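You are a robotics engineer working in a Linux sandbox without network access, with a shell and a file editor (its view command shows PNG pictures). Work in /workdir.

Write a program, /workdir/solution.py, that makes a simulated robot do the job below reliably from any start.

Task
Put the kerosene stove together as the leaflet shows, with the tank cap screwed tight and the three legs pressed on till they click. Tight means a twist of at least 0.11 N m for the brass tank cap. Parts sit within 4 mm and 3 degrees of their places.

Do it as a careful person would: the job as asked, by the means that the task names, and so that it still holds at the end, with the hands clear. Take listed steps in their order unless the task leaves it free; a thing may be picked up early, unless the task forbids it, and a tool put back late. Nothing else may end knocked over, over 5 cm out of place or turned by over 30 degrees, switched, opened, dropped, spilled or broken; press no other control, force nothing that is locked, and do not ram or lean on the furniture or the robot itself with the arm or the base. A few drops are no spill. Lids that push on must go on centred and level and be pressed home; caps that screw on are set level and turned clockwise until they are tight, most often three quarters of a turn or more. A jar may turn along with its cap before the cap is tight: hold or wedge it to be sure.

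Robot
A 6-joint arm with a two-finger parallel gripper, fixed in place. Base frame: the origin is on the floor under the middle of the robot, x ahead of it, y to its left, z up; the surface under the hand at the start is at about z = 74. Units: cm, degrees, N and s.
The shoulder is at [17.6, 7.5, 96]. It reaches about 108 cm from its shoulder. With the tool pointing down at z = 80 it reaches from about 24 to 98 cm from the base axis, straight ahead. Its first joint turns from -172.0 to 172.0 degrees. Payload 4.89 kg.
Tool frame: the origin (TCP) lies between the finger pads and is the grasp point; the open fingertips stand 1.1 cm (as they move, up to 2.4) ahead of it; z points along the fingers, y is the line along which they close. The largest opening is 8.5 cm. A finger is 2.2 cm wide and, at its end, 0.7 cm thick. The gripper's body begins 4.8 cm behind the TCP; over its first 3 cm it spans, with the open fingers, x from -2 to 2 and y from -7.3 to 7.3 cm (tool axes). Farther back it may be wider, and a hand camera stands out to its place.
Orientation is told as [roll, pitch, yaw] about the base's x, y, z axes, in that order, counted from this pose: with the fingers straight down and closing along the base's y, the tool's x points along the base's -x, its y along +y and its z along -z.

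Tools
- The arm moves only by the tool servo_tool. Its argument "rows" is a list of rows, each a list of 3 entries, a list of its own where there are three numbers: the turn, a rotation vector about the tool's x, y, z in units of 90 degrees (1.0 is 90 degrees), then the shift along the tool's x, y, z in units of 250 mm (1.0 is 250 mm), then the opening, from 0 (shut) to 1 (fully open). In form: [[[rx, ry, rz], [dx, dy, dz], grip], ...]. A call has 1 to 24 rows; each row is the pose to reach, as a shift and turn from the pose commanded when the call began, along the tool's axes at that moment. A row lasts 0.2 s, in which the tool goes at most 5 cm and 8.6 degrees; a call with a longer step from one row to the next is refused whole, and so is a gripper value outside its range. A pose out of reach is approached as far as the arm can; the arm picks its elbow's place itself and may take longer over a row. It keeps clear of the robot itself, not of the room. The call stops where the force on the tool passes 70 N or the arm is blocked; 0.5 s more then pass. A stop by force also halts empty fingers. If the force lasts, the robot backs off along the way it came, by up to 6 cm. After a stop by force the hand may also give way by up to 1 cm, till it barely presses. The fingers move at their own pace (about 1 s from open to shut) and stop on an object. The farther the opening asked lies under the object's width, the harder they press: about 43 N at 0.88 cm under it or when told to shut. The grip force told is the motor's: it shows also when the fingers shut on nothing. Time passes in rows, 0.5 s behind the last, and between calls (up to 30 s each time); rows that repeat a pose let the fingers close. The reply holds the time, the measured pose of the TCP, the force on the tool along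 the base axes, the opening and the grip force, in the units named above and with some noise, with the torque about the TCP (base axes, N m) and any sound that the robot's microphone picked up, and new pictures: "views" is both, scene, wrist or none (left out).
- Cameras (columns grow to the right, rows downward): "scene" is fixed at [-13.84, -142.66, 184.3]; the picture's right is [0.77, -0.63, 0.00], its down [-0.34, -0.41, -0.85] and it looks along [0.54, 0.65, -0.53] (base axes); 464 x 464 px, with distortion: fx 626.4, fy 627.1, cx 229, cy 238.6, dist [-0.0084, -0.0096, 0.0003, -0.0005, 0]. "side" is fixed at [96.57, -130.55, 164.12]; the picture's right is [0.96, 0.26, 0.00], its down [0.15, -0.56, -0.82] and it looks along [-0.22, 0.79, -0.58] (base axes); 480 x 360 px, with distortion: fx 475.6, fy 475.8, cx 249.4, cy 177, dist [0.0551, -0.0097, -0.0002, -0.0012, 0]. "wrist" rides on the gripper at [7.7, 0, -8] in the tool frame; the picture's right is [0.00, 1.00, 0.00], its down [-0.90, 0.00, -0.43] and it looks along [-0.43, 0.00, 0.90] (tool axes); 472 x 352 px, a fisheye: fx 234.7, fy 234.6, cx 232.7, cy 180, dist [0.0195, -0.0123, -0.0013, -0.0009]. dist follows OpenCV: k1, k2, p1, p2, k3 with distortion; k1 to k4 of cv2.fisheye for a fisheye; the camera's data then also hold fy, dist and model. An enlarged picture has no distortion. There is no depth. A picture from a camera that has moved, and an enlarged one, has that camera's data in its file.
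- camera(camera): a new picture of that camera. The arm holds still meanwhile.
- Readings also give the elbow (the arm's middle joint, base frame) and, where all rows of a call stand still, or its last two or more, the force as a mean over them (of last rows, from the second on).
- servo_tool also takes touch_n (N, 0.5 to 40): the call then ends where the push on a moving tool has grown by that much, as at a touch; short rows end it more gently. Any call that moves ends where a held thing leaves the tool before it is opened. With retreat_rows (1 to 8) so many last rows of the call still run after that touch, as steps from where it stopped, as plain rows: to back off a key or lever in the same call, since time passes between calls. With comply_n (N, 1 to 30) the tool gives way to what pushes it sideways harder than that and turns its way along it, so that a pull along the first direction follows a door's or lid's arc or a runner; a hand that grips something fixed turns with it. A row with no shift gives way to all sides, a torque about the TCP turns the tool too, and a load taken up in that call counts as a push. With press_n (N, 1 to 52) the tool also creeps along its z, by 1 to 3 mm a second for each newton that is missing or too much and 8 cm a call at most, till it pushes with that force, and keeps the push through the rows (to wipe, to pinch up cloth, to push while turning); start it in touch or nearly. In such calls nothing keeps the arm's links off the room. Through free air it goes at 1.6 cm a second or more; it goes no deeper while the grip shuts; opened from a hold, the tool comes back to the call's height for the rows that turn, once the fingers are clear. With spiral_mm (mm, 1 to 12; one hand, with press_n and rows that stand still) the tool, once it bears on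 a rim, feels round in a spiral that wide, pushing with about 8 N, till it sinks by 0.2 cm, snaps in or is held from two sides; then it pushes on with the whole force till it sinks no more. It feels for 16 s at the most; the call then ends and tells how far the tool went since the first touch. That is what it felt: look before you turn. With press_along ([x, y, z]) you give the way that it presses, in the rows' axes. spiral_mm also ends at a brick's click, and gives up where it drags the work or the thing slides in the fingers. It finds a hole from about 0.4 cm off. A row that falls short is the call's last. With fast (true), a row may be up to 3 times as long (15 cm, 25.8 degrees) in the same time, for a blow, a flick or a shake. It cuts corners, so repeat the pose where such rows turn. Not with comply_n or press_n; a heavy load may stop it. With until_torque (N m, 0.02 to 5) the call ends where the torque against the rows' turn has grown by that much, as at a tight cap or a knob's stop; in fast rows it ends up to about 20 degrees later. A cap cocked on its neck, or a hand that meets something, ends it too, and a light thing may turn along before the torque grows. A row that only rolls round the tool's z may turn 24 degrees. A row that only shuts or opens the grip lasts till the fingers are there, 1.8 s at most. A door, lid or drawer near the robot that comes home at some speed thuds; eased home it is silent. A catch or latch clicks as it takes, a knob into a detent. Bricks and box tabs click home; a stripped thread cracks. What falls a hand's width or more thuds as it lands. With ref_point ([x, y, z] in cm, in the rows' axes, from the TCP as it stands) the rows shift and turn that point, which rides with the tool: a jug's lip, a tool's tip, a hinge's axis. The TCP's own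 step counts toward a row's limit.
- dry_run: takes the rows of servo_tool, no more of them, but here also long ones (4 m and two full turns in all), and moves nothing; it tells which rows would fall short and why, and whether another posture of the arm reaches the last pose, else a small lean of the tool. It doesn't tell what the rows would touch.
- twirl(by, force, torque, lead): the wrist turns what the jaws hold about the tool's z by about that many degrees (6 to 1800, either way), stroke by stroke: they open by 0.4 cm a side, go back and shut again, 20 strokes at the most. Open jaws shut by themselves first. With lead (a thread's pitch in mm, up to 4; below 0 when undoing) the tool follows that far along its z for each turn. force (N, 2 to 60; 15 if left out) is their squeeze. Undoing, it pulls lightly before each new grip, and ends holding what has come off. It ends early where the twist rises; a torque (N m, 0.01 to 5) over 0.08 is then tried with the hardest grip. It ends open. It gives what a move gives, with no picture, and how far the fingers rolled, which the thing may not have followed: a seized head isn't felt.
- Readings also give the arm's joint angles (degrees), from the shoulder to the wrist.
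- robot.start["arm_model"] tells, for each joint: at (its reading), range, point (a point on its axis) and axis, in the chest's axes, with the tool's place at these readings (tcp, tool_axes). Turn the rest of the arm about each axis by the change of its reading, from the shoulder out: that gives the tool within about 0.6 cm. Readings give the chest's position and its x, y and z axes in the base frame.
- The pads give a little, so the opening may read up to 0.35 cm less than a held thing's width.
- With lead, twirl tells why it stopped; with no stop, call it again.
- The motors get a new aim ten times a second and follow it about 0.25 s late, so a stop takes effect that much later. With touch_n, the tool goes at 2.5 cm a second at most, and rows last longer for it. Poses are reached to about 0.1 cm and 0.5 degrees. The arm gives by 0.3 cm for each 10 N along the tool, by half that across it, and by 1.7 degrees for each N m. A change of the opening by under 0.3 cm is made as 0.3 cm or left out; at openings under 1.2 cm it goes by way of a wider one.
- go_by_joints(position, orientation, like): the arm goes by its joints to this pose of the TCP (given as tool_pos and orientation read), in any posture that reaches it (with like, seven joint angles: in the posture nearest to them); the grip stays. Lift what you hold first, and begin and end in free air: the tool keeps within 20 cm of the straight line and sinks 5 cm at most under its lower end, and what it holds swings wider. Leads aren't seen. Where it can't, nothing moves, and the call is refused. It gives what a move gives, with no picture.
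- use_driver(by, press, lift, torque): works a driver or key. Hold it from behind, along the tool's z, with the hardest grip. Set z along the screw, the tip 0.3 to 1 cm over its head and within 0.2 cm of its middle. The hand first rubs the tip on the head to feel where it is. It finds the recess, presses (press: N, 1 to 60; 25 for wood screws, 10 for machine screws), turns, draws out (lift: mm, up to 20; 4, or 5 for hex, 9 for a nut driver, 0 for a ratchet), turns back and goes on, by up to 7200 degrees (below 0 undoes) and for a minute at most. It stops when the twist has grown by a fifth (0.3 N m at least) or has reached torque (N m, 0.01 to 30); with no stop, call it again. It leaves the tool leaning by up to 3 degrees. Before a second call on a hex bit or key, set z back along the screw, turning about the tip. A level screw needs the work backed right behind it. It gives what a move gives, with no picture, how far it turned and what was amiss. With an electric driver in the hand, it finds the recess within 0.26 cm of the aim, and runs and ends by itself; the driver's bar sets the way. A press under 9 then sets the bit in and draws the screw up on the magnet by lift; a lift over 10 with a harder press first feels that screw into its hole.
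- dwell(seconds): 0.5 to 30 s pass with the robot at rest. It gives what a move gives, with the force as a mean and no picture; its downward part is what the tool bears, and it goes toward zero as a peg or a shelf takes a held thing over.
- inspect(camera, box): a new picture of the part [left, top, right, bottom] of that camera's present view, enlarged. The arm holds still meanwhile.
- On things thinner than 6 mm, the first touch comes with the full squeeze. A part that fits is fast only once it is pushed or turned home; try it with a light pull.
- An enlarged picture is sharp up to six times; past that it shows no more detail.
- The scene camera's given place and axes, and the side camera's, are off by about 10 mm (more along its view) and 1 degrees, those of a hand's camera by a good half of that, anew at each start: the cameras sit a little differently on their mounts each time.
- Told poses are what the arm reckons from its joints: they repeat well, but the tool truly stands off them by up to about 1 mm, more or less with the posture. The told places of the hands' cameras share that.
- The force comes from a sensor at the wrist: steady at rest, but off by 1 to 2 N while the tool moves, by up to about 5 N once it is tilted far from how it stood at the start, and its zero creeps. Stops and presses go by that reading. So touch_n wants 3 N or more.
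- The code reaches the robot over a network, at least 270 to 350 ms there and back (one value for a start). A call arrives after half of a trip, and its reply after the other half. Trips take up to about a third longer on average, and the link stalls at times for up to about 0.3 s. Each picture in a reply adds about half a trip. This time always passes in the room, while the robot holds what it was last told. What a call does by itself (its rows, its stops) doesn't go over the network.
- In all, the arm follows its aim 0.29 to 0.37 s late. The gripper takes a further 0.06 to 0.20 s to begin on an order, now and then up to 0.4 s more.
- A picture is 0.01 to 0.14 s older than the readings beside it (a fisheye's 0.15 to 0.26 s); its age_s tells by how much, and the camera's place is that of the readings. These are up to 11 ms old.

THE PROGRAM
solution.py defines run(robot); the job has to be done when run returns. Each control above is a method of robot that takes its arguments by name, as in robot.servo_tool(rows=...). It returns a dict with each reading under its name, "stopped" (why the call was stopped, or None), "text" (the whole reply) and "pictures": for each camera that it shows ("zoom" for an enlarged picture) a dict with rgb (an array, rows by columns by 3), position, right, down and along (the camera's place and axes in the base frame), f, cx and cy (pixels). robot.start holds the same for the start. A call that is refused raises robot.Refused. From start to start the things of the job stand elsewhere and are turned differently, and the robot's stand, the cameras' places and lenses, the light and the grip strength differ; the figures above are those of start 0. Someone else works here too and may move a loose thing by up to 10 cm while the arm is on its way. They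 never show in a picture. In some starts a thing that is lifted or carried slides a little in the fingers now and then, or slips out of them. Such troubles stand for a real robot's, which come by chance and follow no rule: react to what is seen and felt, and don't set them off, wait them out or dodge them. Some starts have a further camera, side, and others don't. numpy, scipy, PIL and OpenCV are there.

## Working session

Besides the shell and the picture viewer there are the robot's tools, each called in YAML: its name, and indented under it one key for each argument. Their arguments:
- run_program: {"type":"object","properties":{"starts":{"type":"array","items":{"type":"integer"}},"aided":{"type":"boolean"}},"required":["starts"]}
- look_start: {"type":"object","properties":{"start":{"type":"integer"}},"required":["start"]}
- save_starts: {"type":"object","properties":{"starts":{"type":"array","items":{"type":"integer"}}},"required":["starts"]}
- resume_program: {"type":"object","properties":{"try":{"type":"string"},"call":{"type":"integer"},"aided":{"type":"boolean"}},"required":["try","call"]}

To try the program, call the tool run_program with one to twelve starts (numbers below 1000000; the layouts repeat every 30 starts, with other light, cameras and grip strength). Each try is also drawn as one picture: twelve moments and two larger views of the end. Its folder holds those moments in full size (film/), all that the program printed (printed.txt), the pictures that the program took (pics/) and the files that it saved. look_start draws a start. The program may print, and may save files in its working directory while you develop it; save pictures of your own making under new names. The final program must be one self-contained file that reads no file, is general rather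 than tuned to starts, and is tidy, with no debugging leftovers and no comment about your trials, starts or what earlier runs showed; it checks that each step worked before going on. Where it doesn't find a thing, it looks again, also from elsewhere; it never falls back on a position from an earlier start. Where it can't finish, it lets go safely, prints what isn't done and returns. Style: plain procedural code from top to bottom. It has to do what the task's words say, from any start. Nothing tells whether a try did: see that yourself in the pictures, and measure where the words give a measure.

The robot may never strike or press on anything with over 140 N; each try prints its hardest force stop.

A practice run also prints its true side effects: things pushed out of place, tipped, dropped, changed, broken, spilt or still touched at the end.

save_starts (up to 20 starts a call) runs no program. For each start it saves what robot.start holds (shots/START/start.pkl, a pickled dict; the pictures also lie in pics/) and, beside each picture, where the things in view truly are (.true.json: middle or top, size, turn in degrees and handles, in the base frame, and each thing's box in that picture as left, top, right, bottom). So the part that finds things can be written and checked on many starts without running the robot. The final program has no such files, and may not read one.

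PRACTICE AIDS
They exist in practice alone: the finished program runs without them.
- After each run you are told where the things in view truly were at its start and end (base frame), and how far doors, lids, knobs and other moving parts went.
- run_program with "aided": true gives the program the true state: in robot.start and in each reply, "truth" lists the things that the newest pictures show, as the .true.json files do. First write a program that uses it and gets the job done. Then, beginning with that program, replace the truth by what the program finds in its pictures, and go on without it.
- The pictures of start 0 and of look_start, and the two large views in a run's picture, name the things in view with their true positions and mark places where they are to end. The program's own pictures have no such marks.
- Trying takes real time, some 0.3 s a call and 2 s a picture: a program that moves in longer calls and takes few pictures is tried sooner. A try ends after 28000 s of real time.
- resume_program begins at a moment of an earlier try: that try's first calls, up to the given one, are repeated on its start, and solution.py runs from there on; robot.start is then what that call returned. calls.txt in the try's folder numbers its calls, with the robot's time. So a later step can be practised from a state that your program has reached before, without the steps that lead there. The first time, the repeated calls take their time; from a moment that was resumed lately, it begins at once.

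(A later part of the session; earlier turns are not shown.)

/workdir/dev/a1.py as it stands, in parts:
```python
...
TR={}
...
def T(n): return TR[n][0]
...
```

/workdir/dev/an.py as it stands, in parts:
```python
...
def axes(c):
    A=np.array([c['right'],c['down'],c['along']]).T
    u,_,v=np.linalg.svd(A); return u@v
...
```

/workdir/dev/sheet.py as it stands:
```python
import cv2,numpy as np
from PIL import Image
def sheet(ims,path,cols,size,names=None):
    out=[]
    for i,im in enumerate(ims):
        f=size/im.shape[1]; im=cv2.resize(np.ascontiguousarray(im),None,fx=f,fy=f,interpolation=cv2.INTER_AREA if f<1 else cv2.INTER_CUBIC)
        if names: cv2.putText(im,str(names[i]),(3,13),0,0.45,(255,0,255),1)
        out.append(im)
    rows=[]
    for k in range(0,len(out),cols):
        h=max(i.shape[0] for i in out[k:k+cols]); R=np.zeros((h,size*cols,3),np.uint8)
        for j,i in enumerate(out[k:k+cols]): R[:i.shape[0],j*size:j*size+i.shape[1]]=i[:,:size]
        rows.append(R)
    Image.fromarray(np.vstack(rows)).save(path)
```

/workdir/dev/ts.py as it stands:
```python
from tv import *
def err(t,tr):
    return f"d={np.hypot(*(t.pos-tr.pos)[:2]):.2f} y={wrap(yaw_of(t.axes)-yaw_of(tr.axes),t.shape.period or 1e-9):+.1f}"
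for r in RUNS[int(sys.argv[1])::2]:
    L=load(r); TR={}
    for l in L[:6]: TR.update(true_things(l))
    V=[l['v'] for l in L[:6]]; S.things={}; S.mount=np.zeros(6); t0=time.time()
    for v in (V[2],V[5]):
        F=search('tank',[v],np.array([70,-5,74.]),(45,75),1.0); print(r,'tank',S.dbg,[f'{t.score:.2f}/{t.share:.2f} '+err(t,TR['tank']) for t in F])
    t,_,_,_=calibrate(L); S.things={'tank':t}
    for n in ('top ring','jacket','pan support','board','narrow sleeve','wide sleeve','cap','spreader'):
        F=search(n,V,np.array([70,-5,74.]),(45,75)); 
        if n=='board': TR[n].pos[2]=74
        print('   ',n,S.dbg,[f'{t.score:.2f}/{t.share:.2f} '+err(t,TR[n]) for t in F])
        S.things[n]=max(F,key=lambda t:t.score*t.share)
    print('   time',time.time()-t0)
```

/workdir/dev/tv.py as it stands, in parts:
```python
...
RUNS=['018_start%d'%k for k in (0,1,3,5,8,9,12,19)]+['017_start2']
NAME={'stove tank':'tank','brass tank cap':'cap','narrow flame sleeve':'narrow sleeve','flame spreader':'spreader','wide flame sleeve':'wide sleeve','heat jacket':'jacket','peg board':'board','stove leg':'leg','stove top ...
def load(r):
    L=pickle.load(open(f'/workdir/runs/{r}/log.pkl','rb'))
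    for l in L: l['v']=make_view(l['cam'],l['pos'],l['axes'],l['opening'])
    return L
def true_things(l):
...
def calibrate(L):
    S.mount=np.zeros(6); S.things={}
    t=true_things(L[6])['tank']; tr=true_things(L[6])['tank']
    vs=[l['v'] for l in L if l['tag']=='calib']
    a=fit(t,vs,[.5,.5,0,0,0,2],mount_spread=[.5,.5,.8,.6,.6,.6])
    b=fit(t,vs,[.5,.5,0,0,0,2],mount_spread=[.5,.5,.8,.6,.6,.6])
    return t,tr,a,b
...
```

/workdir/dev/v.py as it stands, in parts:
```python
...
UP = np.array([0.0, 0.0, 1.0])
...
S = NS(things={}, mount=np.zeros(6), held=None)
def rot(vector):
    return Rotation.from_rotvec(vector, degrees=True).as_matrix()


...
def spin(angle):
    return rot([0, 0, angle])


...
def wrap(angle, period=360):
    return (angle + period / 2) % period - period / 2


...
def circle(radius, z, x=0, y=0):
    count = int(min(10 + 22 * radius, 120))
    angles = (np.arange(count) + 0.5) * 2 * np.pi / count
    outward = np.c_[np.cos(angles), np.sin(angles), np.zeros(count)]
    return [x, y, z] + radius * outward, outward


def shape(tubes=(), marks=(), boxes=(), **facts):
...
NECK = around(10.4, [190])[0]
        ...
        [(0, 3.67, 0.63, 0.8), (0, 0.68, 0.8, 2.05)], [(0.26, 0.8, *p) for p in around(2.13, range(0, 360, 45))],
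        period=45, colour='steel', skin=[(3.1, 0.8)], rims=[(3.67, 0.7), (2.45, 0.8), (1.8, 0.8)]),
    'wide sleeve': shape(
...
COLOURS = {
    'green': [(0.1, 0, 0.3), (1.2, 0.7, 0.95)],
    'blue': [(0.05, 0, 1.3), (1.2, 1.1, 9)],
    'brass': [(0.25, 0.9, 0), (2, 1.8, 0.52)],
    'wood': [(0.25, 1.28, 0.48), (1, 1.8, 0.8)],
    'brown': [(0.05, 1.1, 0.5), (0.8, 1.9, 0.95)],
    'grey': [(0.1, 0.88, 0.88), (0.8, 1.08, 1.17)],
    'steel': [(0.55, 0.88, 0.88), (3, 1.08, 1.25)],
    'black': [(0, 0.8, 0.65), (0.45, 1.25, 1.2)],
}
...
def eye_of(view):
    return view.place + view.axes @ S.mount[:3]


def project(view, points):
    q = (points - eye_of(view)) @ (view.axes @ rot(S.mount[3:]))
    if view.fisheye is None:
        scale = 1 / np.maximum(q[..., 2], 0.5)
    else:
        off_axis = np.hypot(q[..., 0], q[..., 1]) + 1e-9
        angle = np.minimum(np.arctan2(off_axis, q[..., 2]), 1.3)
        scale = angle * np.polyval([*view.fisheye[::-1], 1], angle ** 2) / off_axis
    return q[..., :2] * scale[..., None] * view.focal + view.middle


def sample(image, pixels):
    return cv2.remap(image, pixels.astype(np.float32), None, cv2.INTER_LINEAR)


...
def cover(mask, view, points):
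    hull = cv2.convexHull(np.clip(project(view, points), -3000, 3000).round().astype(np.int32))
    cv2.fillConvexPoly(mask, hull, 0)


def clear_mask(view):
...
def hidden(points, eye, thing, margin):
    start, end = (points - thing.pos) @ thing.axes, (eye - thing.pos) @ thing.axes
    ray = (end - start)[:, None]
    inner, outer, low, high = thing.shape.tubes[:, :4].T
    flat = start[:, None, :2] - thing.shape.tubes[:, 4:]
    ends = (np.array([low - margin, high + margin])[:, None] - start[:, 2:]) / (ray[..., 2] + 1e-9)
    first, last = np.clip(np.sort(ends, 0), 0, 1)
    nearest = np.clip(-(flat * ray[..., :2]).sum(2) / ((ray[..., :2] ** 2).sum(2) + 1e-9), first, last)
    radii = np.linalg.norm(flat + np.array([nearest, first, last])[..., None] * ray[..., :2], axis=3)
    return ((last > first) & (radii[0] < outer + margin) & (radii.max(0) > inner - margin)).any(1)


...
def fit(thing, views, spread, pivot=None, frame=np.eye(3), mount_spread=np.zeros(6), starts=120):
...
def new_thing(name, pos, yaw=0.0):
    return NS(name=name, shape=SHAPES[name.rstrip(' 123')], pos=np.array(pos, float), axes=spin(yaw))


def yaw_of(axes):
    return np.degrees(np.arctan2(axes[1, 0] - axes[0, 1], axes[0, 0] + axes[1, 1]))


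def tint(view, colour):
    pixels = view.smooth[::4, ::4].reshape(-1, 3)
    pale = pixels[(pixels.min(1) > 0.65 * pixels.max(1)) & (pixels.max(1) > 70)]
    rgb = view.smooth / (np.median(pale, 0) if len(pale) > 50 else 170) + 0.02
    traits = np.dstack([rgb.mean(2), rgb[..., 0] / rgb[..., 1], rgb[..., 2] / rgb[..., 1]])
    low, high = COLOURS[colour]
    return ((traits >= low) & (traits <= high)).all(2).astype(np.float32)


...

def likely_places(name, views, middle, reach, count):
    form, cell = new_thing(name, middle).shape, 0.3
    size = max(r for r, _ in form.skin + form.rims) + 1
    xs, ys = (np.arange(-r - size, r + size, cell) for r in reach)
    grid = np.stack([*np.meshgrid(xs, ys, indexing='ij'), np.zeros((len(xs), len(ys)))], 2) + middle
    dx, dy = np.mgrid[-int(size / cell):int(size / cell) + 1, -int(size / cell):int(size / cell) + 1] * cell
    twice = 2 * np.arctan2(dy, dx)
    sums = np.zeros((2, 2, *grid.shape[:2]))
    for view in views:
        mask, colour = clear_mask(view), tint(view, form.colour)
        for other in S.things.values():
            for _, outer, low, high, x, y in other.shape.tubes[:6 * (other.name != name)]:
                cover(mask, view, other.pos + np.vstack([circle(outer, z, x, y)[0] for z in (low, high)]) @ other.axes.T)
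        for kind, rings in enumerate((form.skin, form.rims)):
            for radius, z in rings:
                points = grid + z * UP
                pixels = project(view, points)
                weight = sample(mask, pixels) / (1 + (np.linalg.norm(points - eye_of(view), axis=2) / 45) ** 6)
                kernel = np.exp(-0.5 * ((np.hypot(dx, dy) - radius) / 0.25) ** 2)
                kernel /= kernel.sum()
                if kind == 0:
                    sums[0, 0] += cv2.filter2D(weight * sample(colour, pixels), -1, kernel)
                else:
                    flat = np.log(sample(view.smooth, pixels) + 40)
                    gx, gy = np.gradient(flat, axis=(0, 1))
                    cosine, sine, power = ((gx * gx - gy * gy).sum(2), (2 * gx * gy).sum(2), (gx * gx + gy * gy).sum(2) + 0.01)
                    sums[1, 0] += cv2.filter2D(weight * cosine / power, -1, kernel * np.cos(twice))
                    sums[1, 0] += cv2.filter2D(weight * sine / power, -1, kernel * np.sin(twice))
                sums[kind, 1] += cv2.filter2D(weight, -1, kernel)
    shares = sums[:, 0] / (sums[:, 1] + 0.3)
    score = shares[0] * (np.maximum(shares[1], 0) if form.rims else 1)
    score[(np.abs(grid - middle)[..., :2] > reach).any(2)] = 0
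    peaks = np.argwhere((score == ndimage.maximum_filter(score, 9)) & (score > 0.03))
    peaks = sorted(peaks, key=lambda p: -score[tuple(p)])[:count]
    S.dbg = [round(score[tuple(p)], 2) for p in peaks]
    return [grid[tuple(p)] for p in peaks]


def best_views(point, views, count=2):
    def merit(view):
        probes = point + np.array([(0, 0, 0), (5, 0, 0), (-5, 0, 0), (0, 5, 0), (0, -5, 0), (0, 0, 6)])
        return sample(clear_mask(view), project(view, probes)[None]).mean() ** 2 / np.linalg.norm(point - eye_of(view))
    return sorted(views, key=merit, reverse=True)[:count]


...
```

```bash
cd /workdir/dev; python3 - <<'E'
s=open('v.py').read()
s=s.replace("""    return ((last > first) & (radii[0] < outer + margin) & (radii.max(0) > inner - margin)).any(1)""","""    crossed = (last > first) & (radii[0] < outer + margin) & (radii.max(0) > inner - margin)
    sunk = (first == 0) & (radii[1] < outer + margin) & (radii[1] > inner - margin)
    return (crossed & ~(sunk & (margin < 0))).any(1)""")
s=s.replace("colour='steel', skin=[(3.1, 0.8)], rims=[(3.67, 0.7), (2.45, 0.8), (1.8, 0.8)])","colour='speck', skin=[(2.13, 0.8)], rims=[(3.67, 0.7)])")
s=s.replace("    'steel': [(0.55, 0.88, 0.88), (3, 1.08, 1.25)],\n","    'speck': [(0, 0.8, 0.8), (0.8, 1.15, 1.25)],\n")
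s=s.replace("""    traits = np.dstack([rgb.mean(2), rgb[..., 0] / rgb[..., 1], rgb[..., 2] / rgb[..., 1]])
    low, high = COLOURS[colour]
    return ((traits >= low) & (traits <= high)).all(2).astype(np.float32)""","""    brightness = rgb.mean(2)
    if colour == 'speck':
        ground = cv2.morphologyEx(brightness, cv2.MORPH_CLOSE, np.ones((11, 11)))
        brightness = np.where(ground > 0.55, brightness / ground, 1)
    traits = np.dstack([brightness, rgb[..., 0] / rgb[..., 1], rgb[..., 2] / rgb[..., 1]])
    low, high = COLOURS[colour]
    return ((traits >= low) & (traits <= high)).all(2).astype(np.float32)""")
a=s.index("def likely_places"); b=s.index("def best_views")
s=s[:a]+'''def likely_places(name, views, middle, reach, count):
    form, cell = new_thing(name, middle).shape, 0.35
    halo = [(max(r for r, _ in form.skin + form.rims) + 2, form.skin[0][1])] if form.colour != 'speck' else [(3.1, 0.8)]
    half = int((halo[0][0] + 1) / cell) + 2
    xs, ys = (cell * np.arange(-int(r / cell) - half, int(r / cell) + half + 1) for r in reach)
    grid = np.dstack(np.broadcast_arrays(xs[:, None], ys, 0)) + middle
    dx, dy = cell * np.mgrid[-half:half + 1, -half:half + 1]
    twice = 2 * np.arctan2(dy, dx)
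    sums = np.zeros((3, 2, *grid.shape[:2]))
    for view in views:
        mask, colour = clear_mask(view), tint(view, form.colour)
        for other in S.things.values():
            for _, outer, low, high, x, y in other.shape.tubes if other.name != name else ():
                cover(mask, view, other.pos + np.vstack([circle(outer, z, x, y)[0] for z in (low, high)]) @ other.axes.T)
        nearness = 1 / (1 + (np.linalg.norm(grid - eye_of(view), axis=2).astype(np.float32) / 48) ** 6)
        planes = {z: project(view, grid + z * UP) for z in {z for _, z in form.skin + form.rims}}
        for kind, rings in enumerate((form.skin, halo, form.rims)):
            for radius, z in rings:
                weight = sample(mask, planes[z]) * nearness
                kernel = np.exp(-0.5 * ((np.hypot(dx, dy) - radius) / 0.25) ** 2)
                kernel /= kernel.sum()
                sums[kind, 1] += cv2.filter2D(weight, -1, kernel)
                if kind < 2:
                    sums[kind, 0] += cv2.filter2D(weight * sample(colour, planes[z]), -1, kernel)
                    continue
                gx, gy = np.gradient(np.log(sample(view.smooth, planes[z]) + 40), axis=(0, 1))
                weight /= (gx * gx + gy * gy).sum(2) + 0.01
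                sums[kind, 0] += cv2.filter2D(weight * (gx * gx - gy * gy).sum(2), -1, kernel * np.cos(twice))
                sums[kind, 0] += cv2.filter2D(weight * (2 * gx * gy).sum(2), -1, kernel * np.sin(twice))
    inside, outside, edged = (sums[:, 0] / (sums[:, 1] + [[[0.3]], [[0.05]], [[0.3]]]))[:, half:-half, half:-half]
    score = np.maximum(inside - 0.7 * outside, 0) * (np.maximum(edged, 0) if form.rims else 1)
    peaks = np.argwhere((score == ndimage.maximum_filter(score, 11)) & (score > 0.01))
    peaks = sorted(peaks, key=lambda p: -score[tuple(p)])[:count]
    S.dbg = [round(score[tuple(p)], 2) for p in peaks]
    return [grid[tuple(p + half)] for p in peaks]


'''+s[b:]
s=s.replace("""    q = (points - eye_of(view)) @ (view.axes @ rot(S.mount[3:]))
""","""    q = (points - eye_of(view)) @ (view.axes @ rot(S.mount[3:]))
    q = q.astype(np.float32) if q.ndim > 2 else q
""")
open('v.py','w').write(s)
s=open('tv.py').read()
s=s.replace("""    b=fit(t,vs,""","""    vs+=best_views(t.pos,[l['v'] for l in L[:6]],4)
    b=fit(t,vs,""")
open('tv.py','w').write(s)
s=open('ts.py').read()
s=s.replace("for v in (V[2],V[5]):","for v in (V[2],):").replace("""[f'{t.score:.2f}/{t.share:.2f} '+err(t,TR[n]) for t in F])""","""[f'{t.score:.2f}/{t.share:.2f} '+(err(t,TR[n]) if np.linalg.norm(t.pos-TR[n].pos)<5 else str(t.pos[:2].round())) for t in F])""")
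open('ts.py','w').write(s)
E
export OMP_NUM_THREADS=1 OPENBLAS_NUM_THREADS=1; python3 ts.py 0 > o0.txt 2>&1 & python3 ts.py 1 > o1.txt 2>&1; wait; cat o0.txt o1.txt | sed "s/ y=.0.0//g; s/'//g" | sort -s -k1,2 | cut -c1-150; python3 tv.py x
```

```text
    board [0.51, 0.26, 0.26] [0.54/0.48 d=0.09 y=+0.9, 0.22/0.36 [ 35. -71.], 0.26/0.34 [ 37. -73.]]
    board [0.51, 0.38, 0.37] [0.39/0.41 d=0.10 y=-0.2, 0.24/0.31 [42.  4.], 0.10/0.90 [ 31. -80.]]
    board [0.53, 0.36, 0.28] [0.58/0.45 d=0.13 y=+0.2, 0.13/0.67 [ 37. -73.], 0.10/0.67 [ 30. -73.]]
    board [0.54, 0.43, 0.42] [0.50/0.43 d=0.09 y=-0.1, 0.20/0.81 [ 40. -78.], 0.26/0.36 [63. 24.]]
    board [0.54, 0.5, 0.48] [0.07/0.66 [ 25. -17.], 0.49/0.31 d=0.12 y=+0.3, 0.42/0.66 [ 28. -42.]]
    board [0.54, 0.4, 0.38] [0.55/0.44 d=0.21 y=+0.3, 0.30/0.36 [59. 27.], 0.08/0.83 [ 35. -75.]]
    board [0.56, 0.45, 0.45] [0.50/0.45 d=0.16 y=+0.4, 0.08/0.92 [ 35. -73.], 0.07/0.86 [ 33. -70.]]
    board [0.57, 0.49, 0.37] [0.53/0.45 d=0.22 y=-0.2, 0.35/0.39 d=3.62, 0.09/0.64 [ 39. -73.]]
    board [0.62, 0.31, 0.29] [0.52/0.46 d=0.08 y=+0.1, 0.13/0.47 [ 39. -76.], 0.08/0.47 [ 37. -76.]]
    cap [0.39] [0.63/0.96 d=0.15]
    cap [0.41, 0.01] [0.66/0.86 d=0.12, 0.15/0.00 [59. 23.]]
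    cap [0.46, 0.02, 0.01] [0.74/0.97 d=0.07, 0.19/0.15 [44. 34.], 0.21/0.05 [47. 29.]]
    cap [0.48, 0.01] [0.69/0.97 d=0.06, 0.32/0.00 [57. 29.]]
    cap [0.48] [0.67/0.97 d=0.07]
    cap [0.49, 0.02] [0.62/0.97 d=0.18, 0.27/0.08 [53. 31.]]
    cap [0.49] [0.71/0.94 d=0.23]
    cap [0.51, 0.02, 0.01] [0.67/0.97 d=0.08, 0.12/0.00 [53. 23.], 0.18/0.01 [52. 28.]]
    cap [0.51, 0.01] [0.62/0.97 d=0.03, 0.20/0.05 [57. 19.]]
    jacket [0.12] [0.67/0.93 d=0.13]
    jacket [0.18] [0.69/0.94 d=0.17]
    jacket [0.22] [0.68/0.96 d=0.10]
    jacket [0.28] [0.56/0.96 d=0.15]
    jacket [0.29] [0.70/0.93 d=0.09]
    jacket [0.33] [0.62/0.99 d=0.27]
    jacket [0.34] [0.57/0.96 d=0.27]
    jacket [0.37] [0.63/0.96 d=0.12]
    jacket [0.42] [0.58/0.96 d=0.05]
    narrow sleeve [0.51, 0.07, 0.06] [0.48/0.98 d=0.06, 0.09/0.63 [ 29. -12.], 0.12/0.61 [ 29. -22.]]
    narrow sleeve [0.44, 0.06, 0.06] [0.52/0.92 d=0.23, 0.14/0.63 [54. 19.], 0.12/0.71 [ 28. -23.]]
    narrow sleeve [0.5, 0.04, 0.04] [0.52/0.97 d=0.11, 0.12/0.46 [ 49. -68.], 0.19/0.55 [60. 25.]]
    narrow sleeve [0.48, 0.07, 0.05] [0.56/0.98 d=0.10, 0.14/0.65 [48. 26.], 0.14/0.75 [ 37. -59.]]
    narrow sleeve [0.46, 0.07, 0.05] [0.45/0.96 d=0.18, 0.09/0.73 [ 29. -12.], 0.07/0.82 [ 29. -34.]]
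    narrow sleeve [0.49, 0.06, 0.05] [0.47/0.94 d=0.16, 0.11/0.63 [53. 21.], 0.14/0.49 [ 50. -64.]]
    narrow sleeve [0.46, 0.06, 0.06] [0.50/0.94 d=0.14, 0.08/0.70 [ 29. -12.], 0.11/0.59 [ 29. -23.]]
    narrow sleeve [0.45, 0.05, 0.04] [0.48/0.98 d=0.11, 0.15/0.60 [ 25. -37.], 0.12/0.47 [ 50. -68.]]
    narrow sleeve [0.46, 0.05, 0.05] [0.50/0.87 d=0.09, 0.14/0.58 [46. 13.], 0.10/0.50 [ 46. -72.]]
    pan support [0.36, 0.04, 0.03] [0.73/0.99 d=0.10 y=+0.4, 0.28/0.90 [78.  0.], 0.15/0.18 [ 76. -59.]]
    pan support [0.38, 0.08, 0.05] [0.70/0.99 d=0.07 y=-0.1, 0.25/0.49 [78.  5.], 0.32/0.83 [73.  5.]]
    pan support [0.38, 0.07, 0.03] [0.71/0.98 d=0.12 y=+0.2, 0.05/0.00 [72. -0.], 0.11/0.15 [ 69. -52.]]
    pan support [0.44, 0.12, 0.09] [0.74/0.83 d=0.11 y=-0.2, 0.00/0.00 [63.  9.], 0.35/0.00 [67. 10.]]
    pan support [0.29, 0.08, 0.04] [0.69/0.88 d=0.22 y=-0.2, 0.42/0.00 [ 76. -10.], 0.12/0.22 [ 71. -62.]]
    pan support [0.34, 0.07, 0.03] [0.67/0.97 d=0.14 y=+0.2, 0.26/0.87 [70.  6.], 0.08/0.29 [ 49. -48.]]
    pan support [0.36, 0.04, 0.04] [0.71/0.98 d=0.02 y=+0.1, 0.29/0.89 [75.  6.], 0.30/0.82 [72.  5.]]
    pan support [0.39, 0.05, 0.05] [0.73/0.98 d=0.08, 0.04/0.00 [74. -1.], 0.25/0.00 [70. -0.]]
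    pan support [0.35, 0.09, 0.04] [0.70/0.96 d=0.02 y=-0.1, 0.13/0.00 [71. -3.], 0.10/0.36 [ 44. -62.]]
    spreader [0.05, 0.03, 0.02] [0.57/0.32 d=0.10 y=-0.2, 0.09/0.35 [ 75. -18.], 0.10/0.34 [ 84. -19.]]
    spreader [0.05, 0.04, 0.03] [0.61/0.27 d=0.11 y=+0.1, 0.09/0.42 [ 76. -30.], 0.09/0.41 [ 67. -31.]]
    spreader [0.06, 0.04, 0.03] [0.69/0.27 d=0.20 y=-0.2, 0.09/0.12 [ 69. -47.], 0.09/0.16 [37. 14.]]
    spreader [0.07, 0.02, 0.02] [0.51/0.32 d=0.10 y=-0.4, 0.11/0.17 [ 74. -58.], 0.09/0.39 [ 74. -40.]]
    spreader [0.09, 0.06, 0.03] [0.72/0.39 d=0.18 y=+0.1, 0.10/0.00 [ 57. -43.], 0.11/0.43 [ 83. -19.]]
    spreader [0.09, 0.03, 0.02] [0.63/0.38 d=0.14 y=-0.3, 0.10/0.45 [ 75. -23.], 0.15/0.24 [95.  5.]]
    spreader [0.1, 0.04, 0.03] [0.68/0.39 d=0.05 y=-0.2, 0.13/0.26 [ 75. -54.], 0.15/0.20 [100. -19.]]
    spreader [0.1, 0.02, 0.02] [0.77/0.33 d=0.08 y=+0.2, 0.10/0.45 [ 89. -19.], 0.07/0.12 [ 60. -41.]]
    spreader [0.12, 0.03, 0.03] [0.77/0.39 d=0.09 y=+0.5, 0.11/0.29 [ 69. -15.], 0.24/0.00 [55.  8.]]
    top ring [0.58, 0.01] [0.68/0.99 d=0.08 y=+0.2, 0.11/0.21 [69. 13.]]
    top ring [0.58] [0.72/0.99 d=0.08 y=+0.4]
    top ring [0.6, 0.01] [0.70/0.99 d=0.24 y=+0.4, 0.07/0.28 [73.  6.]]
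    top ring [0.61] [0.72/0.99 d=0.06 y=-0.1]
    top ring [0.58] [0.67/0.99 d=0.15 y=+0.1]
    top ring [0.62] [0.62/0.99 d=0.09]
    top ring [0.59] [0.70/0.99 d=0.03 y=+0.3]
    top ring [0.63] [0.69/0.99 d=0.02 y=-0.3]
    top ring [0.57] [0.63/0.99 d=0.20 y=+0.3]
    wide sleeve [0.21, 0.11, 0.07] [0.52/0.90 d=0.11, 0.48/0.67 [26. -1.], 0.19/0.03 [72.  2.]]
    wide sleeve [0.31, 0.08, 0.07] [0.52/0.89 d=0.16, 0.44/0.59 [26. -0.], 0.09/0.40 [ 68. -28.]]
    wide sleeve [0.27, 0.08, 0.08] [0.52/0.91 d=0.12, 0.18/0.04 [69.  2.], 0.17/0.13 [66.  2.]]
    wide sleeve [0.32, 0.13, 0.1] [0.58/0.92 d=0.07, 0.18/0.48 [ 71. -42.], 0.13/0.35 [ 56. -28.]]
    wide sleeve [0.21, 0.11, 0.08] [0.52/0.90 d=0.30, 0.40/0.93 [26. -0.], 0.13/0.36 [71. -7.]]
    wide sleeve [0.24, 0.1, 0.08] [0.45/0.91 d=0.31, 0.12/0.45 [ 55. -32.], 0.10/0.62 [ 80. -46.]]
    wide sleeve [0.31, 0.1, 0.09] [0.49/0.92 d=0.07, 0.45/0.71 [26.  0.], 0.12/0.25 [69.  6.]]
    wide sleeve [0.26, 0.07, 0.07] [0.57/0.79 d=0.18, 0.07/0.65 [ 76. -47.], 0.18/0.11 [66.  2.]]
    wide sleeve [0.24, 0.07, 0.06] [0.48/0.88 d=0.26, 0.09/0.16 [66.  2.], 0.09/0.20 [ 54. -34.]]
   time 21.39984893798828
   time 21.671744108200073
   time 22.224878072738647
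   time 22.602943420410156
   time 22.854418992996216
   time 23.00392746925354
   time 23.014172315597534
   time 23.57961630821228
   time 23.74512529373169
017_start2 tank [0.38, 0.11, 0.02] [0.55/0.87 d=0.65 y=-0.1, 0.17/0.65 d=30.83 y=-109.5, 0.12/0.23 d=18.91 y=-133.6]
018_start0 tank [0.44, 0.09, 0.04] [0.68/0.92 d=0.74 y=+0.3, 0.19/0.46 d=28.09 y=+128.9, 0.21/0.30 d=18.99 y=-24.9]
018_start1 tank [0.42, 0.1, 0.02] [0.59/0.88 d=0.87 y=-0.1, 0.18/0.55 d=27.40 y=+64.4, 0.13/0.17 d=18.67 y=+128.0]
018_start12 tank [0.36, 0.08, 0.03] [0.72/0.94 d=0.53 y=-0.2, 0.18/0.57 d=28.84 y=-95.7, 0.18/0.22 d=18.48 y=+72.9]
018_start19 tank [0.4, 0.08, 0.03] [0.57/0.92 d=0.57 y=+0.1, 0.18/0.44 d=32.63 y=+139.4, 0.15/0.14 d=18.80 y=+77.6]
018_start3 tank [0.44, 0.08, 0.02] [0.64/0.92 d=0.06, 0.18/0.46 d=27.75 y=-130.4, 0.16/0.17 d=18.70 y=+164.7]
018_start5 tank [0.42, 0.07, 0.02] [0.64/0.91 d=0.26 y=-0.1, 0.18/0.50 d=29.52 y=-142.7, 0.17/0.19 d=18.37 y=+72.4]
018_start8 tank [0.38, 0.13, 0.02] [0.70/0.88 d=0.68 y=-0.4, 0.18/0.58 d=27.53 y=-5.4, 0.15/0.19 d=19.34 y=+173.6]
018_start9 tank [0.33, 0.11, 0.02] [0.68/0.76 d=0.19 y=-0.7, 0.18/0.58 d=28.73 y=-105.8, 0.19/0.20 d=17.63 y=+13.6]
018_start0 0.72 0.65 [-0.83 -0.   -0.81  0.06  0.01  0.5 ] [ 0.03 -0.04  0.  ] 0.03 1.4
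018_start1 0.66 0.6 [ 0.44  0.13  0.4  -0.86 -0.18 -0.31] [0.   0.09 0.  ] 0.15 1.3
018_start3 0.7 0.64 [-0.26  0.14 -0.45 -0.3   0.63 -0.21] [0.17 0.08 0.  ] 0.09 1.3
018_start5 0.72 0.64 [ 0.25  0.21 -0.32  0.36 -0.53 -0.33] [ 0.04 -0.01  0.  ] 0.05 1.3
018_start8 0.75 0.68 [-0.06 -0.75  0.33  0.34  0.19 -0.38] [-0.06 -0.07  0.  ] 0.1 1.3
018_start9 0.73 0.67 [-0.06  0.32  0.03  0.18  0.56 -0.46] [0.08 0.05 0.  ] 0.07 1.3
018_start12 0.73 0.67 [-0.05 -0.26  1.07 -0.29 -0.27 -0.38] [-0.    0.07  0.  ] 0.01 1.3
018_start19 0.65 0.6 [-0.12  0.33 -0.87 -0.83  0.6   0.29] [-0.03  0.    0.  ] 0.0 1.3
017_start2 0.69 0.62 [-0.15  0.04 -1.69 -0.27 -0.33 -0.08] [-0.07  0.11  0.  ] 0.05 1.3
```

```bash
cd /workdir/dev; cat > tt.py <<'E'
from tv import *
import copy
TR={}
def near_true(l,t):
    c=[o for k,o in true_things(l).items() if k.rstrip(' 123')==t.name.rstrip(' 123')]
    return min(c,key=lambda o:np.linalg.norm(o.pos-t.pos)) if c else None
def tilt(t): return np.degrees(np.arccos(min(1,t.axes[2,2])))
def err(l,t):
    o=near_true(l,t)
    if o is None: return 'none'
    c=t.pos+t.axes[:,2]*o.t['size'][2]/2
    return f"{(c-o.t['centre'])} t{tilt(t):.1f}/{o.t['tilt']}"+(f" y{wrap(yaw_of(t.axes)-yaw_of(o.axes),t.shape.period):+.1f}" if t.shape.period else '')
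for r in RUNS[int(sys.argv[1])::2]:
    L=load(r); S.things={}; tank,_,_,_=calibrate(L); S.things={'tank':tank}; k=0
    for i,l in enumerate(L[11:],11):
        kind,_,n=l['tag'].partition(' '); v=l['v']; n=NAME.get(n,n)
        if n.endswith('zoom'): continue
        if kind=='hover':
            o=min([o for q,o in true_things(l).items() if q.startswith(n)],key=lambda o:np.hypot(*(o.pos-l['pos'])[:2]))
            if n=='leg': k+=1
            t=new_thing(n if n!='leg' else f'leg {k}',np.r_[o.pos[:2]+[.2,-.2],74 if n!='leg' else 75.4],yaw_of(o.axes))
            s=fit(t,[v],[.4,.4,0,0,0,2] ); S.things[t.name]=t; print(n,'1hover',r[-2:],f'{s:.2f}',err(l,t)); 
        if kind=='gripped' or (kind=='carried' and n=='leg'):
            if n=='leg': t.pos[2]+=l['pos'][2]-86.5
            piv=l['pos']+l['axes'][:,2]*1.5
            R=Rotation.align_vectors([-l['axes'][:,2]],[t.axes[:,2]])[0].as_matrix()
            t.pos=piv+R@(t.pos-piv); t.axes=R@t.axes
            s=fit(t,[v],[.2,.2,.2,2,2,1.5],piv,l['axes']); rel=(l['axes'].T@(t.pos-l['pos']),l['axes'].T@t.axes); print(n,'2grip',r[-2:],f'{s:.2f}',err(l,t))
        if kind=='above':
            t.pos=l['pos']+l['axes']@rel[0]; t.axes=l['axes']@rel[1]; piv=l['pos']+l['axes'][:,2]*1.5
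            s=fit(t,[v],[.15,.1,.5,1.5,1.5,1],piv,l['axes']); 
            s2=fit(tank,[v],[.15,.15,0,0,0,.6])
            if L[i+1]['tag'].endswith('zoom'):
                z=L[i+1]['v']; s=fit(t,[v,z],[.05,.05,.15,.5,.5,0],piv,l['axes']); s2=fit(tank,[v,z],[.1,.1,0,0,0,.3])
            print(n,'3above',r[-2:],f'{s:.2f}',err(l,t),' tank',f'{s2:.2f}',tank.seen,err(l,tank))
        if kind=='placed':
            seat={'cap':80.4,'spreader':89.4,'leg':79,'top ring':92.2,'pan support':92.5}.get(n,83.4)
            t.axes=spin(yaw_of(t.axes)); t.pos=np.r_[t.pos[:2],seat]
            if n=='cap':
                s2=fit(tank,[v],[.6,.6,0,0,0,4]); t.pos[:2]=(tank.pos+tank.axes@np.r_[NECK,0])[:2]
            s=fit(t,[v],[.2,.2,.3,1,1,1]); s2=fit(tank,[v],[.15,.15,0,0,0,.6])
            print(n,'4placed',r[-2:],f'{s:.2f}',err(l,t),' tank',f'{s2:.2f}',tank.seen,err(l,tank))
E
export OMP_NUM_THREADS=1 OPENBLAS_NUM_THREADS=1; python3 tt.py 0 > o0.txt 2>&1 & python3 tt.py 1 > o1.txt 2>&1; wait; cat o0.txt o1.txt | sed 's/ sleeve//; s/ ring//; s/ support//'| sort -s -k1,2 > o.txt; grep -E "3above|Error|line" o.txt
```

```text
cap 3above t0 0.56 [-0.07  0.03  0.06] t0.2/0  tank 0.51 338 [ 0.03 -0.01  0.  ] t0.0/0 y+0.1
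cap 3above t3 0.55 [0.06 0.11 0.03] t0.8/0  tank 0.53 351 [0.18 0.1  0.  ] t0.0/0 y-0.1
cap 3above t8 0.58 [-0.14 -0.    0.07] t0.9/1  tank 0.54 441 [-0.02 -0.02  0.  ] t0.0/0 y-0.0
cap 3above 12 0.54 [-0.06  0.12  0.1 ] t0.4/0  tank 0.50 450 [0.03 0.1  0.  ] t0.0/0 y-0.0
cap 3above t2 0.49 [-0.15  0.17  0.11] t1.0/0  tank 0.45 353 [-0.09  0.14  0.  ] t0.0/0 y-0.0
cap 3above t1 0.57 [-0.06  0.1   0.  ] t0.4/0  tank 0.45 456 [0.01 0.09 0.  ] t0.0/0 y+0.0
cap 3above t5 0.59 [-0.08  0.03  0.06] t0.6/0  tank 0.53 356 [0.03 0.   0.  ] t0.0/0 y-0.1
cap 3above t9 0.57 [0.06 0.07 0.04] t0.4/1  tank 0.54 391 [0.12 0.04 0.  ] t0.0/0 y-0.2
cap 3above 19 0.58 [-0.05  0.04  0.06] t0.4/0  tank 0.44 335 [-0.01  0.03  0.  ] t0.0/0 y-0.2
jacket 3above t0 0.72 [-0.04 -0.08  0.07] t0.5/1  tank 0.79 160 [0.09 0.01 0.  ] t0.0/0 y-0.0
jacket 3above t3 0.68 [0.15 0.02 0.04] t0.8/1  tank 0.77 160 [0.19 0.08 0.  ] t0.0/0 y+0.1
jacket 3above t8 0.73 [-0.12 -0.07  0.03] t0.6/1  tank 0.85 157 [-0.05 -0.05  0.  ] t0.0/0 y+0.6
jacket 3above 12 0.71 [-0.07  0.12  0.04] t0.2/0  tank 0.80 153 [-0.02  0.03  0.  ] t0.0/0 y+0.4
jacket 3above t2 0.65 [-0.02  0.07  0.05] t0.5/0  tank 0.80 164 [-0.1   0.15  0.  ] t0.0/0 y-0.4
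jacket 3above t1 0.61 [0.04 0.1  0.04] t0.4/1  tank 0.80 154 [0.03 0.1  0.  ] t0.0/0 y+0.3
jacket 3above t5 0.68 [-0.01  0.06  0.05] t0.5/1  tank 0.82 159 [0.03 0.04 0.  ] t0.0/0 y-0.4
jacket 3above t9 0.70 [ 0.09  0.06 -0.05] t0.3/0  tank 0.83 156 [0.06 0.08 0.  ] t0.0/0 y+0.1
jacket 3above 19 0.62 [ 0.07 -0.08  0.03] t0.5/1  tank 0.78 161 [-0.04  0.    0.  ] t0.0/0 y+0.6
leg 3above t0 0.48 [ 0.16  0.1  -0.17] t0.9/0  tank 0.61 155 [0.04 0.07 0.  ] t0.0/0 y-0.1
leg 3above t0 0.40 [ 0.01 -0.02 -0.04] t0.3/0  tank 0.62 190 [ 0.05 -0.08  0.  ] t0.0/0 y-0.5
leg 3above t0 0.48 [ 0.15  0.08 -0.21] t0.9/0  tank 0.59 192 [ 0.1  -0.03  0.  ] t0.0/0 y-0.4
leg 3above t3 0.43 [ 0.08  0.15 -0.1 ] t0.3/0  tank 0.61 146 [0.16 0.18 0.  ] t0.0/0 y+0.3
leg 3above t3 0.43 [ 0.17 -0.04 -0.09] t0.5/0  tank 0.56 208 [0.17 0.06 0.  ] t0.0/0 y-0.4
leg 3above t3 0.42 [ 0.17  0.17 -0.1 ] t0.3/0  tank 0.58 189 [0.24 0.13 0.  ] t0.0/0 y-0.2
leg 3above t8 0.52 [-0.04 -0.04  0.02] t0.9/0  tank 0.68 154 [-0.04  0.02  0.  ] t0.0/0 y+0.6
leg 3above t8 0.48 [-0.   -0.1   0.03] t0.3/0  tank 0.62 234 [-0.   -0.12  0.  ] t0.0/0 y+0.1
leg 3above t8 0.48 [ 0.01  0.01 -0.11] t0.1/0  tank 0.58 224 [0.   0.03 0.  ] t0.0/0 y+0.2
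leg 3above 12 0.42 [-0.02  0.13 -0.01] t0.1/0  tank 0.58 147 [-0.04  0.08  0.  ] t0.0/0 y+0.6
leg 3above 12 0.48 [0.   0.14 0.15] t0.1/0  tank 0.58 206 [ 0.03 -0.03  0.  ] t0.0/0 y+0.1
leg 3above 12 0.47 [-0.16  0.03  0.19] t0.9/0  tank 0.61 221 [0.03 0.13 0.  ] t0.0/0 y+0.1
leg 3above t2 0.54 [-0.27  0.02  0.09] t1.2/0  tank 0.63 158 [-0.15  0.22  0.  ] t0.0/0 y-0.2
leg 3above t2 0.38 [-0.08  0.14 -0.08] t0.8/0  tank 0.57 212 [-0.09  0.09  0.  ] t0.0/0 y-0.7
leg 3above t2 0.47 [-0.21 -0.12  0.24] t1.8/0  tank 0.51 187 [-0.1   0.26  0.  ] t0.0/0 y-0.5
leg 3above t1 0.43 [-0.05 -0.   -0.01] t1.4/0  tank 0.57 156 [0.03 0.1  0.  ] t0.0/0 y+0.3
leg 3above t1 0.38 [-0.06  0.26  0.3 ] t0.8/0  tank 0.53 203 [-0.04 -0.    0.  ] t0.0/0 y-0.3
leg 3above t1 0.39 [-0.15 -0.13  0.14] t1.6/0  tank 0.50 201 [-0.01  0.14  0.  ] t0.0/0 y+0.5
leg 3above t5 0.42 [ 0.05  0.08 -0.09] t0.6/0  tank 0.68 154 [0.01 0.07 0.  ] t0.0/0 y-0.2
leg 3above t5 0.37 [ 0.06 -0.08 -0.13] t0.2/0  tank 0.61 207 [ 0.08 -0.04  0.  ] t0.0/0 y-0.6
leg 3above t5 0.43 [ 0.03  0.08 -0.05] t0.2/0  tank 0.58 189 [0.06 0.08 0.  ] t0.0/0 y-0.6
leg 3above t9 0.42 [ 0.09  0.18 -0.1 ] t0.9/0  tank 0.67 151 [0.03 0.11 0.  ] t0.0/0 y+0.2
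leg 3above t9 0.40 [ 0.11  0.02 -0.03] t0.4/1  tank 0.64 192 [ 0.09 -0.02  0.  ] t0.0/0 y-0.2
leg 3above t9 0.52 [-0.06 -0.05  0.23] t0.9/0  tank 0.59 194 [0.07 0.12 0.  ] t0.0/0 y-0.1
leg 3above 19 0.36 [ 0.04  0.21 -0.24] t0.7/0  tank 0.54 150 [-0.06  0.06  0.  ] t0.0/0 y+0.6
leg 3above 19 0.35 [0.03 0.03 0.14] t0.5/0  tank 0.54 182 [ 0.01 -0.07  0.  ] t0.0/0 y+0.2
leg 3above 19 0.42 [ 0.02  0.06 -0.13] t0.7/0  tank 0.51 179 [-0.04  0.1   0.  ] t0.0/0 y+0.4
narrow 3above t0 0.65 [-0.01 -0.03  0.  ] t0.3/0  tank 0.69 355 [0.05 0.   0.  ] t0.0/0 y-0.2
narrow 3above t3 0.57 [ 0.18  0.14 -0.06] t0.4/0  tank 0.67 353 [0.18 0.12 0.  ] t0.0/0 y+0.3
narrow 3above t8 0.54 [ 0.04 -0.03 -0.02] t0.4/0  tank 0.68 333 [ 0.   -0.02  0.  ] t0.0/0 y+0.6
narrow 3above 12 0.57 [0.03 0.04 0.02] t0.3/0  tank 0.70 310 [0.01 0.05 0.  ] t0.0/0 y+0.5
narrow 3above t2 0.66 [-0.07  0.07 -0.11] t0.6/0  tank 0.65 390 [-0.11  0.17  0.  ] t0.0/0 y-0.4
narrow 3above t1 0.43 [ 0.04  0.13 -0.12] t0.2/0  tank 0.60 345 [0.06 0.1  0.  ] t0.0/0 y+0.2
narrow 3above t5 0.59 [ 0.03 -0.04 -0.02] t0.8/1  tank 0.67 356 [0.03 0.03 0.  ] t0.0/0 y-0.3
narrow 3above t9 0.60 [ 0.12  0.11 -0.03] t0.6/0  tank 0.71 360 [0.09 0.07 0.  ] t0.0/0 y+0.2
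narrow 3above 19 0.49 [ 0.08  0.04 -0.07] t0.2/0  tank 0.65 370 [-0.    0.03  0.  ] t0.0/0 y+0.6
pan 3above t0 0.63 [-0.02 -0.09  0.08] t0.4/0 y-0.0  tank 0.36 34 [0.01 0.24 0.  ] t0.0/0 y+0.5
pan 3above t3 0.58 [0.08 0.12 0.06] t0.3/0 y+0.1  tank 0.37 44 [0.31 0.03 0.  ] t0.0/0 y+0.3
pan 3above t8 0.62 [-0.04 -0.02  0.01] t0.3/0 y+0.2  tank 0.43 27 [-0.13 -0.    0.  ] t0.0/0 y+1.0
pan 3above 12 0.59 [-0.06  0.05  0.08] t0.3/0 y-0.1  tank 0.17 31 [-0.05  0.28  0.  ] t0.0/0 y+1.6
pan 3above t2 0.59 [-0.07  0.17 -0.01] t1.4/1 y-0.2  tank 0.21 45 [-0.14  0.22  0.  ] t0.0/0 y+0.0
pan 3above t1 0.54 [-0.01  0.09 -0.02] t0.3/0 y+0.2  tank 0.25 44 [0.03 0.42 0.  ] t0.0/0 y+0.7
pan 3above t5 0.58 [-0.04 -0.02  0.07] t0.4/0 y-0.1  tank 0.29 45 [0.12 0.15 0.  ] t0.0/0 y+0.5
pan 3above t9 0.58 [0.04 0.03 0.01] t0.3/0 y+0.3  tank 0.31 49 [0.09 0.03 0.  ] t0.0/0 y+0.1
pan 3above 19 0.55 [ 0.07 -0.04  0.01] t0.3/0 y-0.0  tank 0.28 42 [-0.01  0.22  0.  ] t0.0/0 y+0.4
spreader 3above t0 0.65 [ 0.02 -0.07  0.14] t0.7/0 y+0.3  tank 0.75 319 [ 0.05 -0.    0.  ] t0.0/0 y-0.2
spreader 3above t3 0.66 [0.14 0.05 0.12] t0.5/0 y+0.2  tank 0.71 321 [0.14 0.11 0.  ] t0.0/0 y+0.2
spreader 3above t8 0.64 [-0.01 -0.03  0.04] t0.6/0 y-0.3  tank 0.74 329 [-0.03 -0.05  0.  ] t0.0/0 y+0.5
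spreader 3above 12 0.61 [-0.05  0.09  0.09] t0.5/0 y+0.4  tank 0.74 318 [-0.04  0.04  0.  ] t0.0/0 y+0.4
spreader 3above t2 0.69 [-0.    0.12  0.05] t1.2/0 y+0.4  tank 0.71 328 [-0.1  0.2  0. ] t0.0/0 y-0.4
spreader 3above t1 0.59 [0.01 0.1  0.03] t0.5/0 y+0.4  tank 0.69 313 [0.05 0.09 0.  ] t0.0/0 y+0.2
spreader 3above t5 0.70 [ 0.04 -0.03  0.08] t0.5/0 y-0.1  tank 0.76 322 [ 0.03 -0.    0.  ] t0.0/0 y-0.4
spreader 3above t9 0.67 [0.13 0.1  0.03] t0.8/0 y+0.4  tank 0.71 318 [0.09 0.04 0.  ] t0.0/0 y+0.1
spreader 3above 19 0.63 [-0.03  0.01  0.  ] t0.8/0 y+0.1  tank 0.67 326 [-0.06  0.01  0.  ] t0.0/0 y+0.5
top 3above t0 0.66 [ 0.06 -0.06 -0.01] t0.2/0 y+0.2  tank 0.00 152 [0.14 0.13 0.  ] t0.0/0 y+0.7
top 3above t3 0.65 [ 0.21  0.09 -0.08] t5.2/5 y+0.9  tank 0.00 136 [0.27 0.11 0.  ] t0.0/0 y+0.3
top 3above t8 0.63 [ 0.02 -0.07 -0.08] t0.7/1 y-0.8  tank 0.00 158 [-0.02 -0.02  0.  ] t0.0/0 y+0.6
top 3above 12 0.64 [-0.03  0.11 -0.  ] t0.1/0 y+0.2  tank 0.00 149 [0.02 0.12 0.  ] t0.0/0 y+0.7
top 3above 12 0.64 [0.04 0.1  0.05] t0.1/0 y+0.1  tank 0.00 149 [0.02 0.12 0.  ] t0.0/0 y+0.7
top 3above 12 0.63 [ 0.01  0.07 -0.01] t0.3/0 y-0.9  tank 0.00 149 [0.02 0.12 0.  ] t0.0/0 y+0.7
top 3above t2 0.60 [ 0.    0.17 -0.11] t0.4/0 y-0.3  tank 0.00 144 [-0.05  0.22  0.  ] t0.0/0 y+0.2
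top 3above t1 0.54 [ 0.04  0.09 -0.04] t0.8/1 y+0.1  tank 0.00 148 [0.04 0.08 0.  ] t0.0/0 y+0.2
top 3above t5 0.61 [ 0.05 -0.   -0.05] t0.4/0 y-0.2  tank 0.00 143 [0.1  0.11 0.  ] t0.0/0 y+0.3
top 3above t9 0.62 [ 0.07  0.03 -0.03] t0.7/1 y+0.2  tank 0.00 136 [ 0.04 -0.01  0.  ] t0.0/0 y+0.1
top 3above 19 0.56 [ 0.05 -0.   -0.13] t0.2/0 y-0.2  tank 0.00 127 [0.06 0.14 0.  ] t0.0/0 y+0.4
wide 3above t0 0.64 [ 0.02 -0.05  0.01] t0.4/0  tank 0.73 285 [ 0.06 -0.01  0.  ] t0.0/0 y-0.2
wide 3above t3 0.65 [0.1  0.1  0.06] t0.6/1  tank 0.70 286 [0.16 0.11 0.  ] t0.0/0 y+0.3
wide 3above t8 0.61 [-0.   -0.11  0.02] t0.2/0  tank 0.76 294 [-0.02 -0.04  0.  ] t0.0/0 y+0.5
wide 3above 12 0.63 [-0.01  0.12  0.07] t0.4/0  tank 0.76 282 [-0.01  0.05  0.  ] t0.0/0 y+0.4
wide 3above t2 0.59 [-0.11  0.09  0.02] t0.2/0  tank 0.68 302 [-0.13  0.17  0.  ] t0.0/0 y-0.4
wide 3above t1 0.59 [ 0.01  0.07 -0.03] t0.3/0  tank 0.67 272 [0.04 0.08 0.  ] t0.0/0 y+0.2
wide 3above t5 0.58 [0.03 0.01 0.01] t0.3/0  tank 0.72 291 [-0.01  0.01  0.  ] t0.0/0 y-0.2
wide 3above t9 0.64 [0.07 0.06 0.01] t0.4/0  tank 0.72 287 [0.05 0.03 0.  ] t0.0/0 y+0.0
wide 3above 19 0.56 [ 0.06 -0.06  0.01] t0.1/0  tank 0.66 288 [-0.04 -0.02  0.  ] t0.0/0 y+0.5
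```

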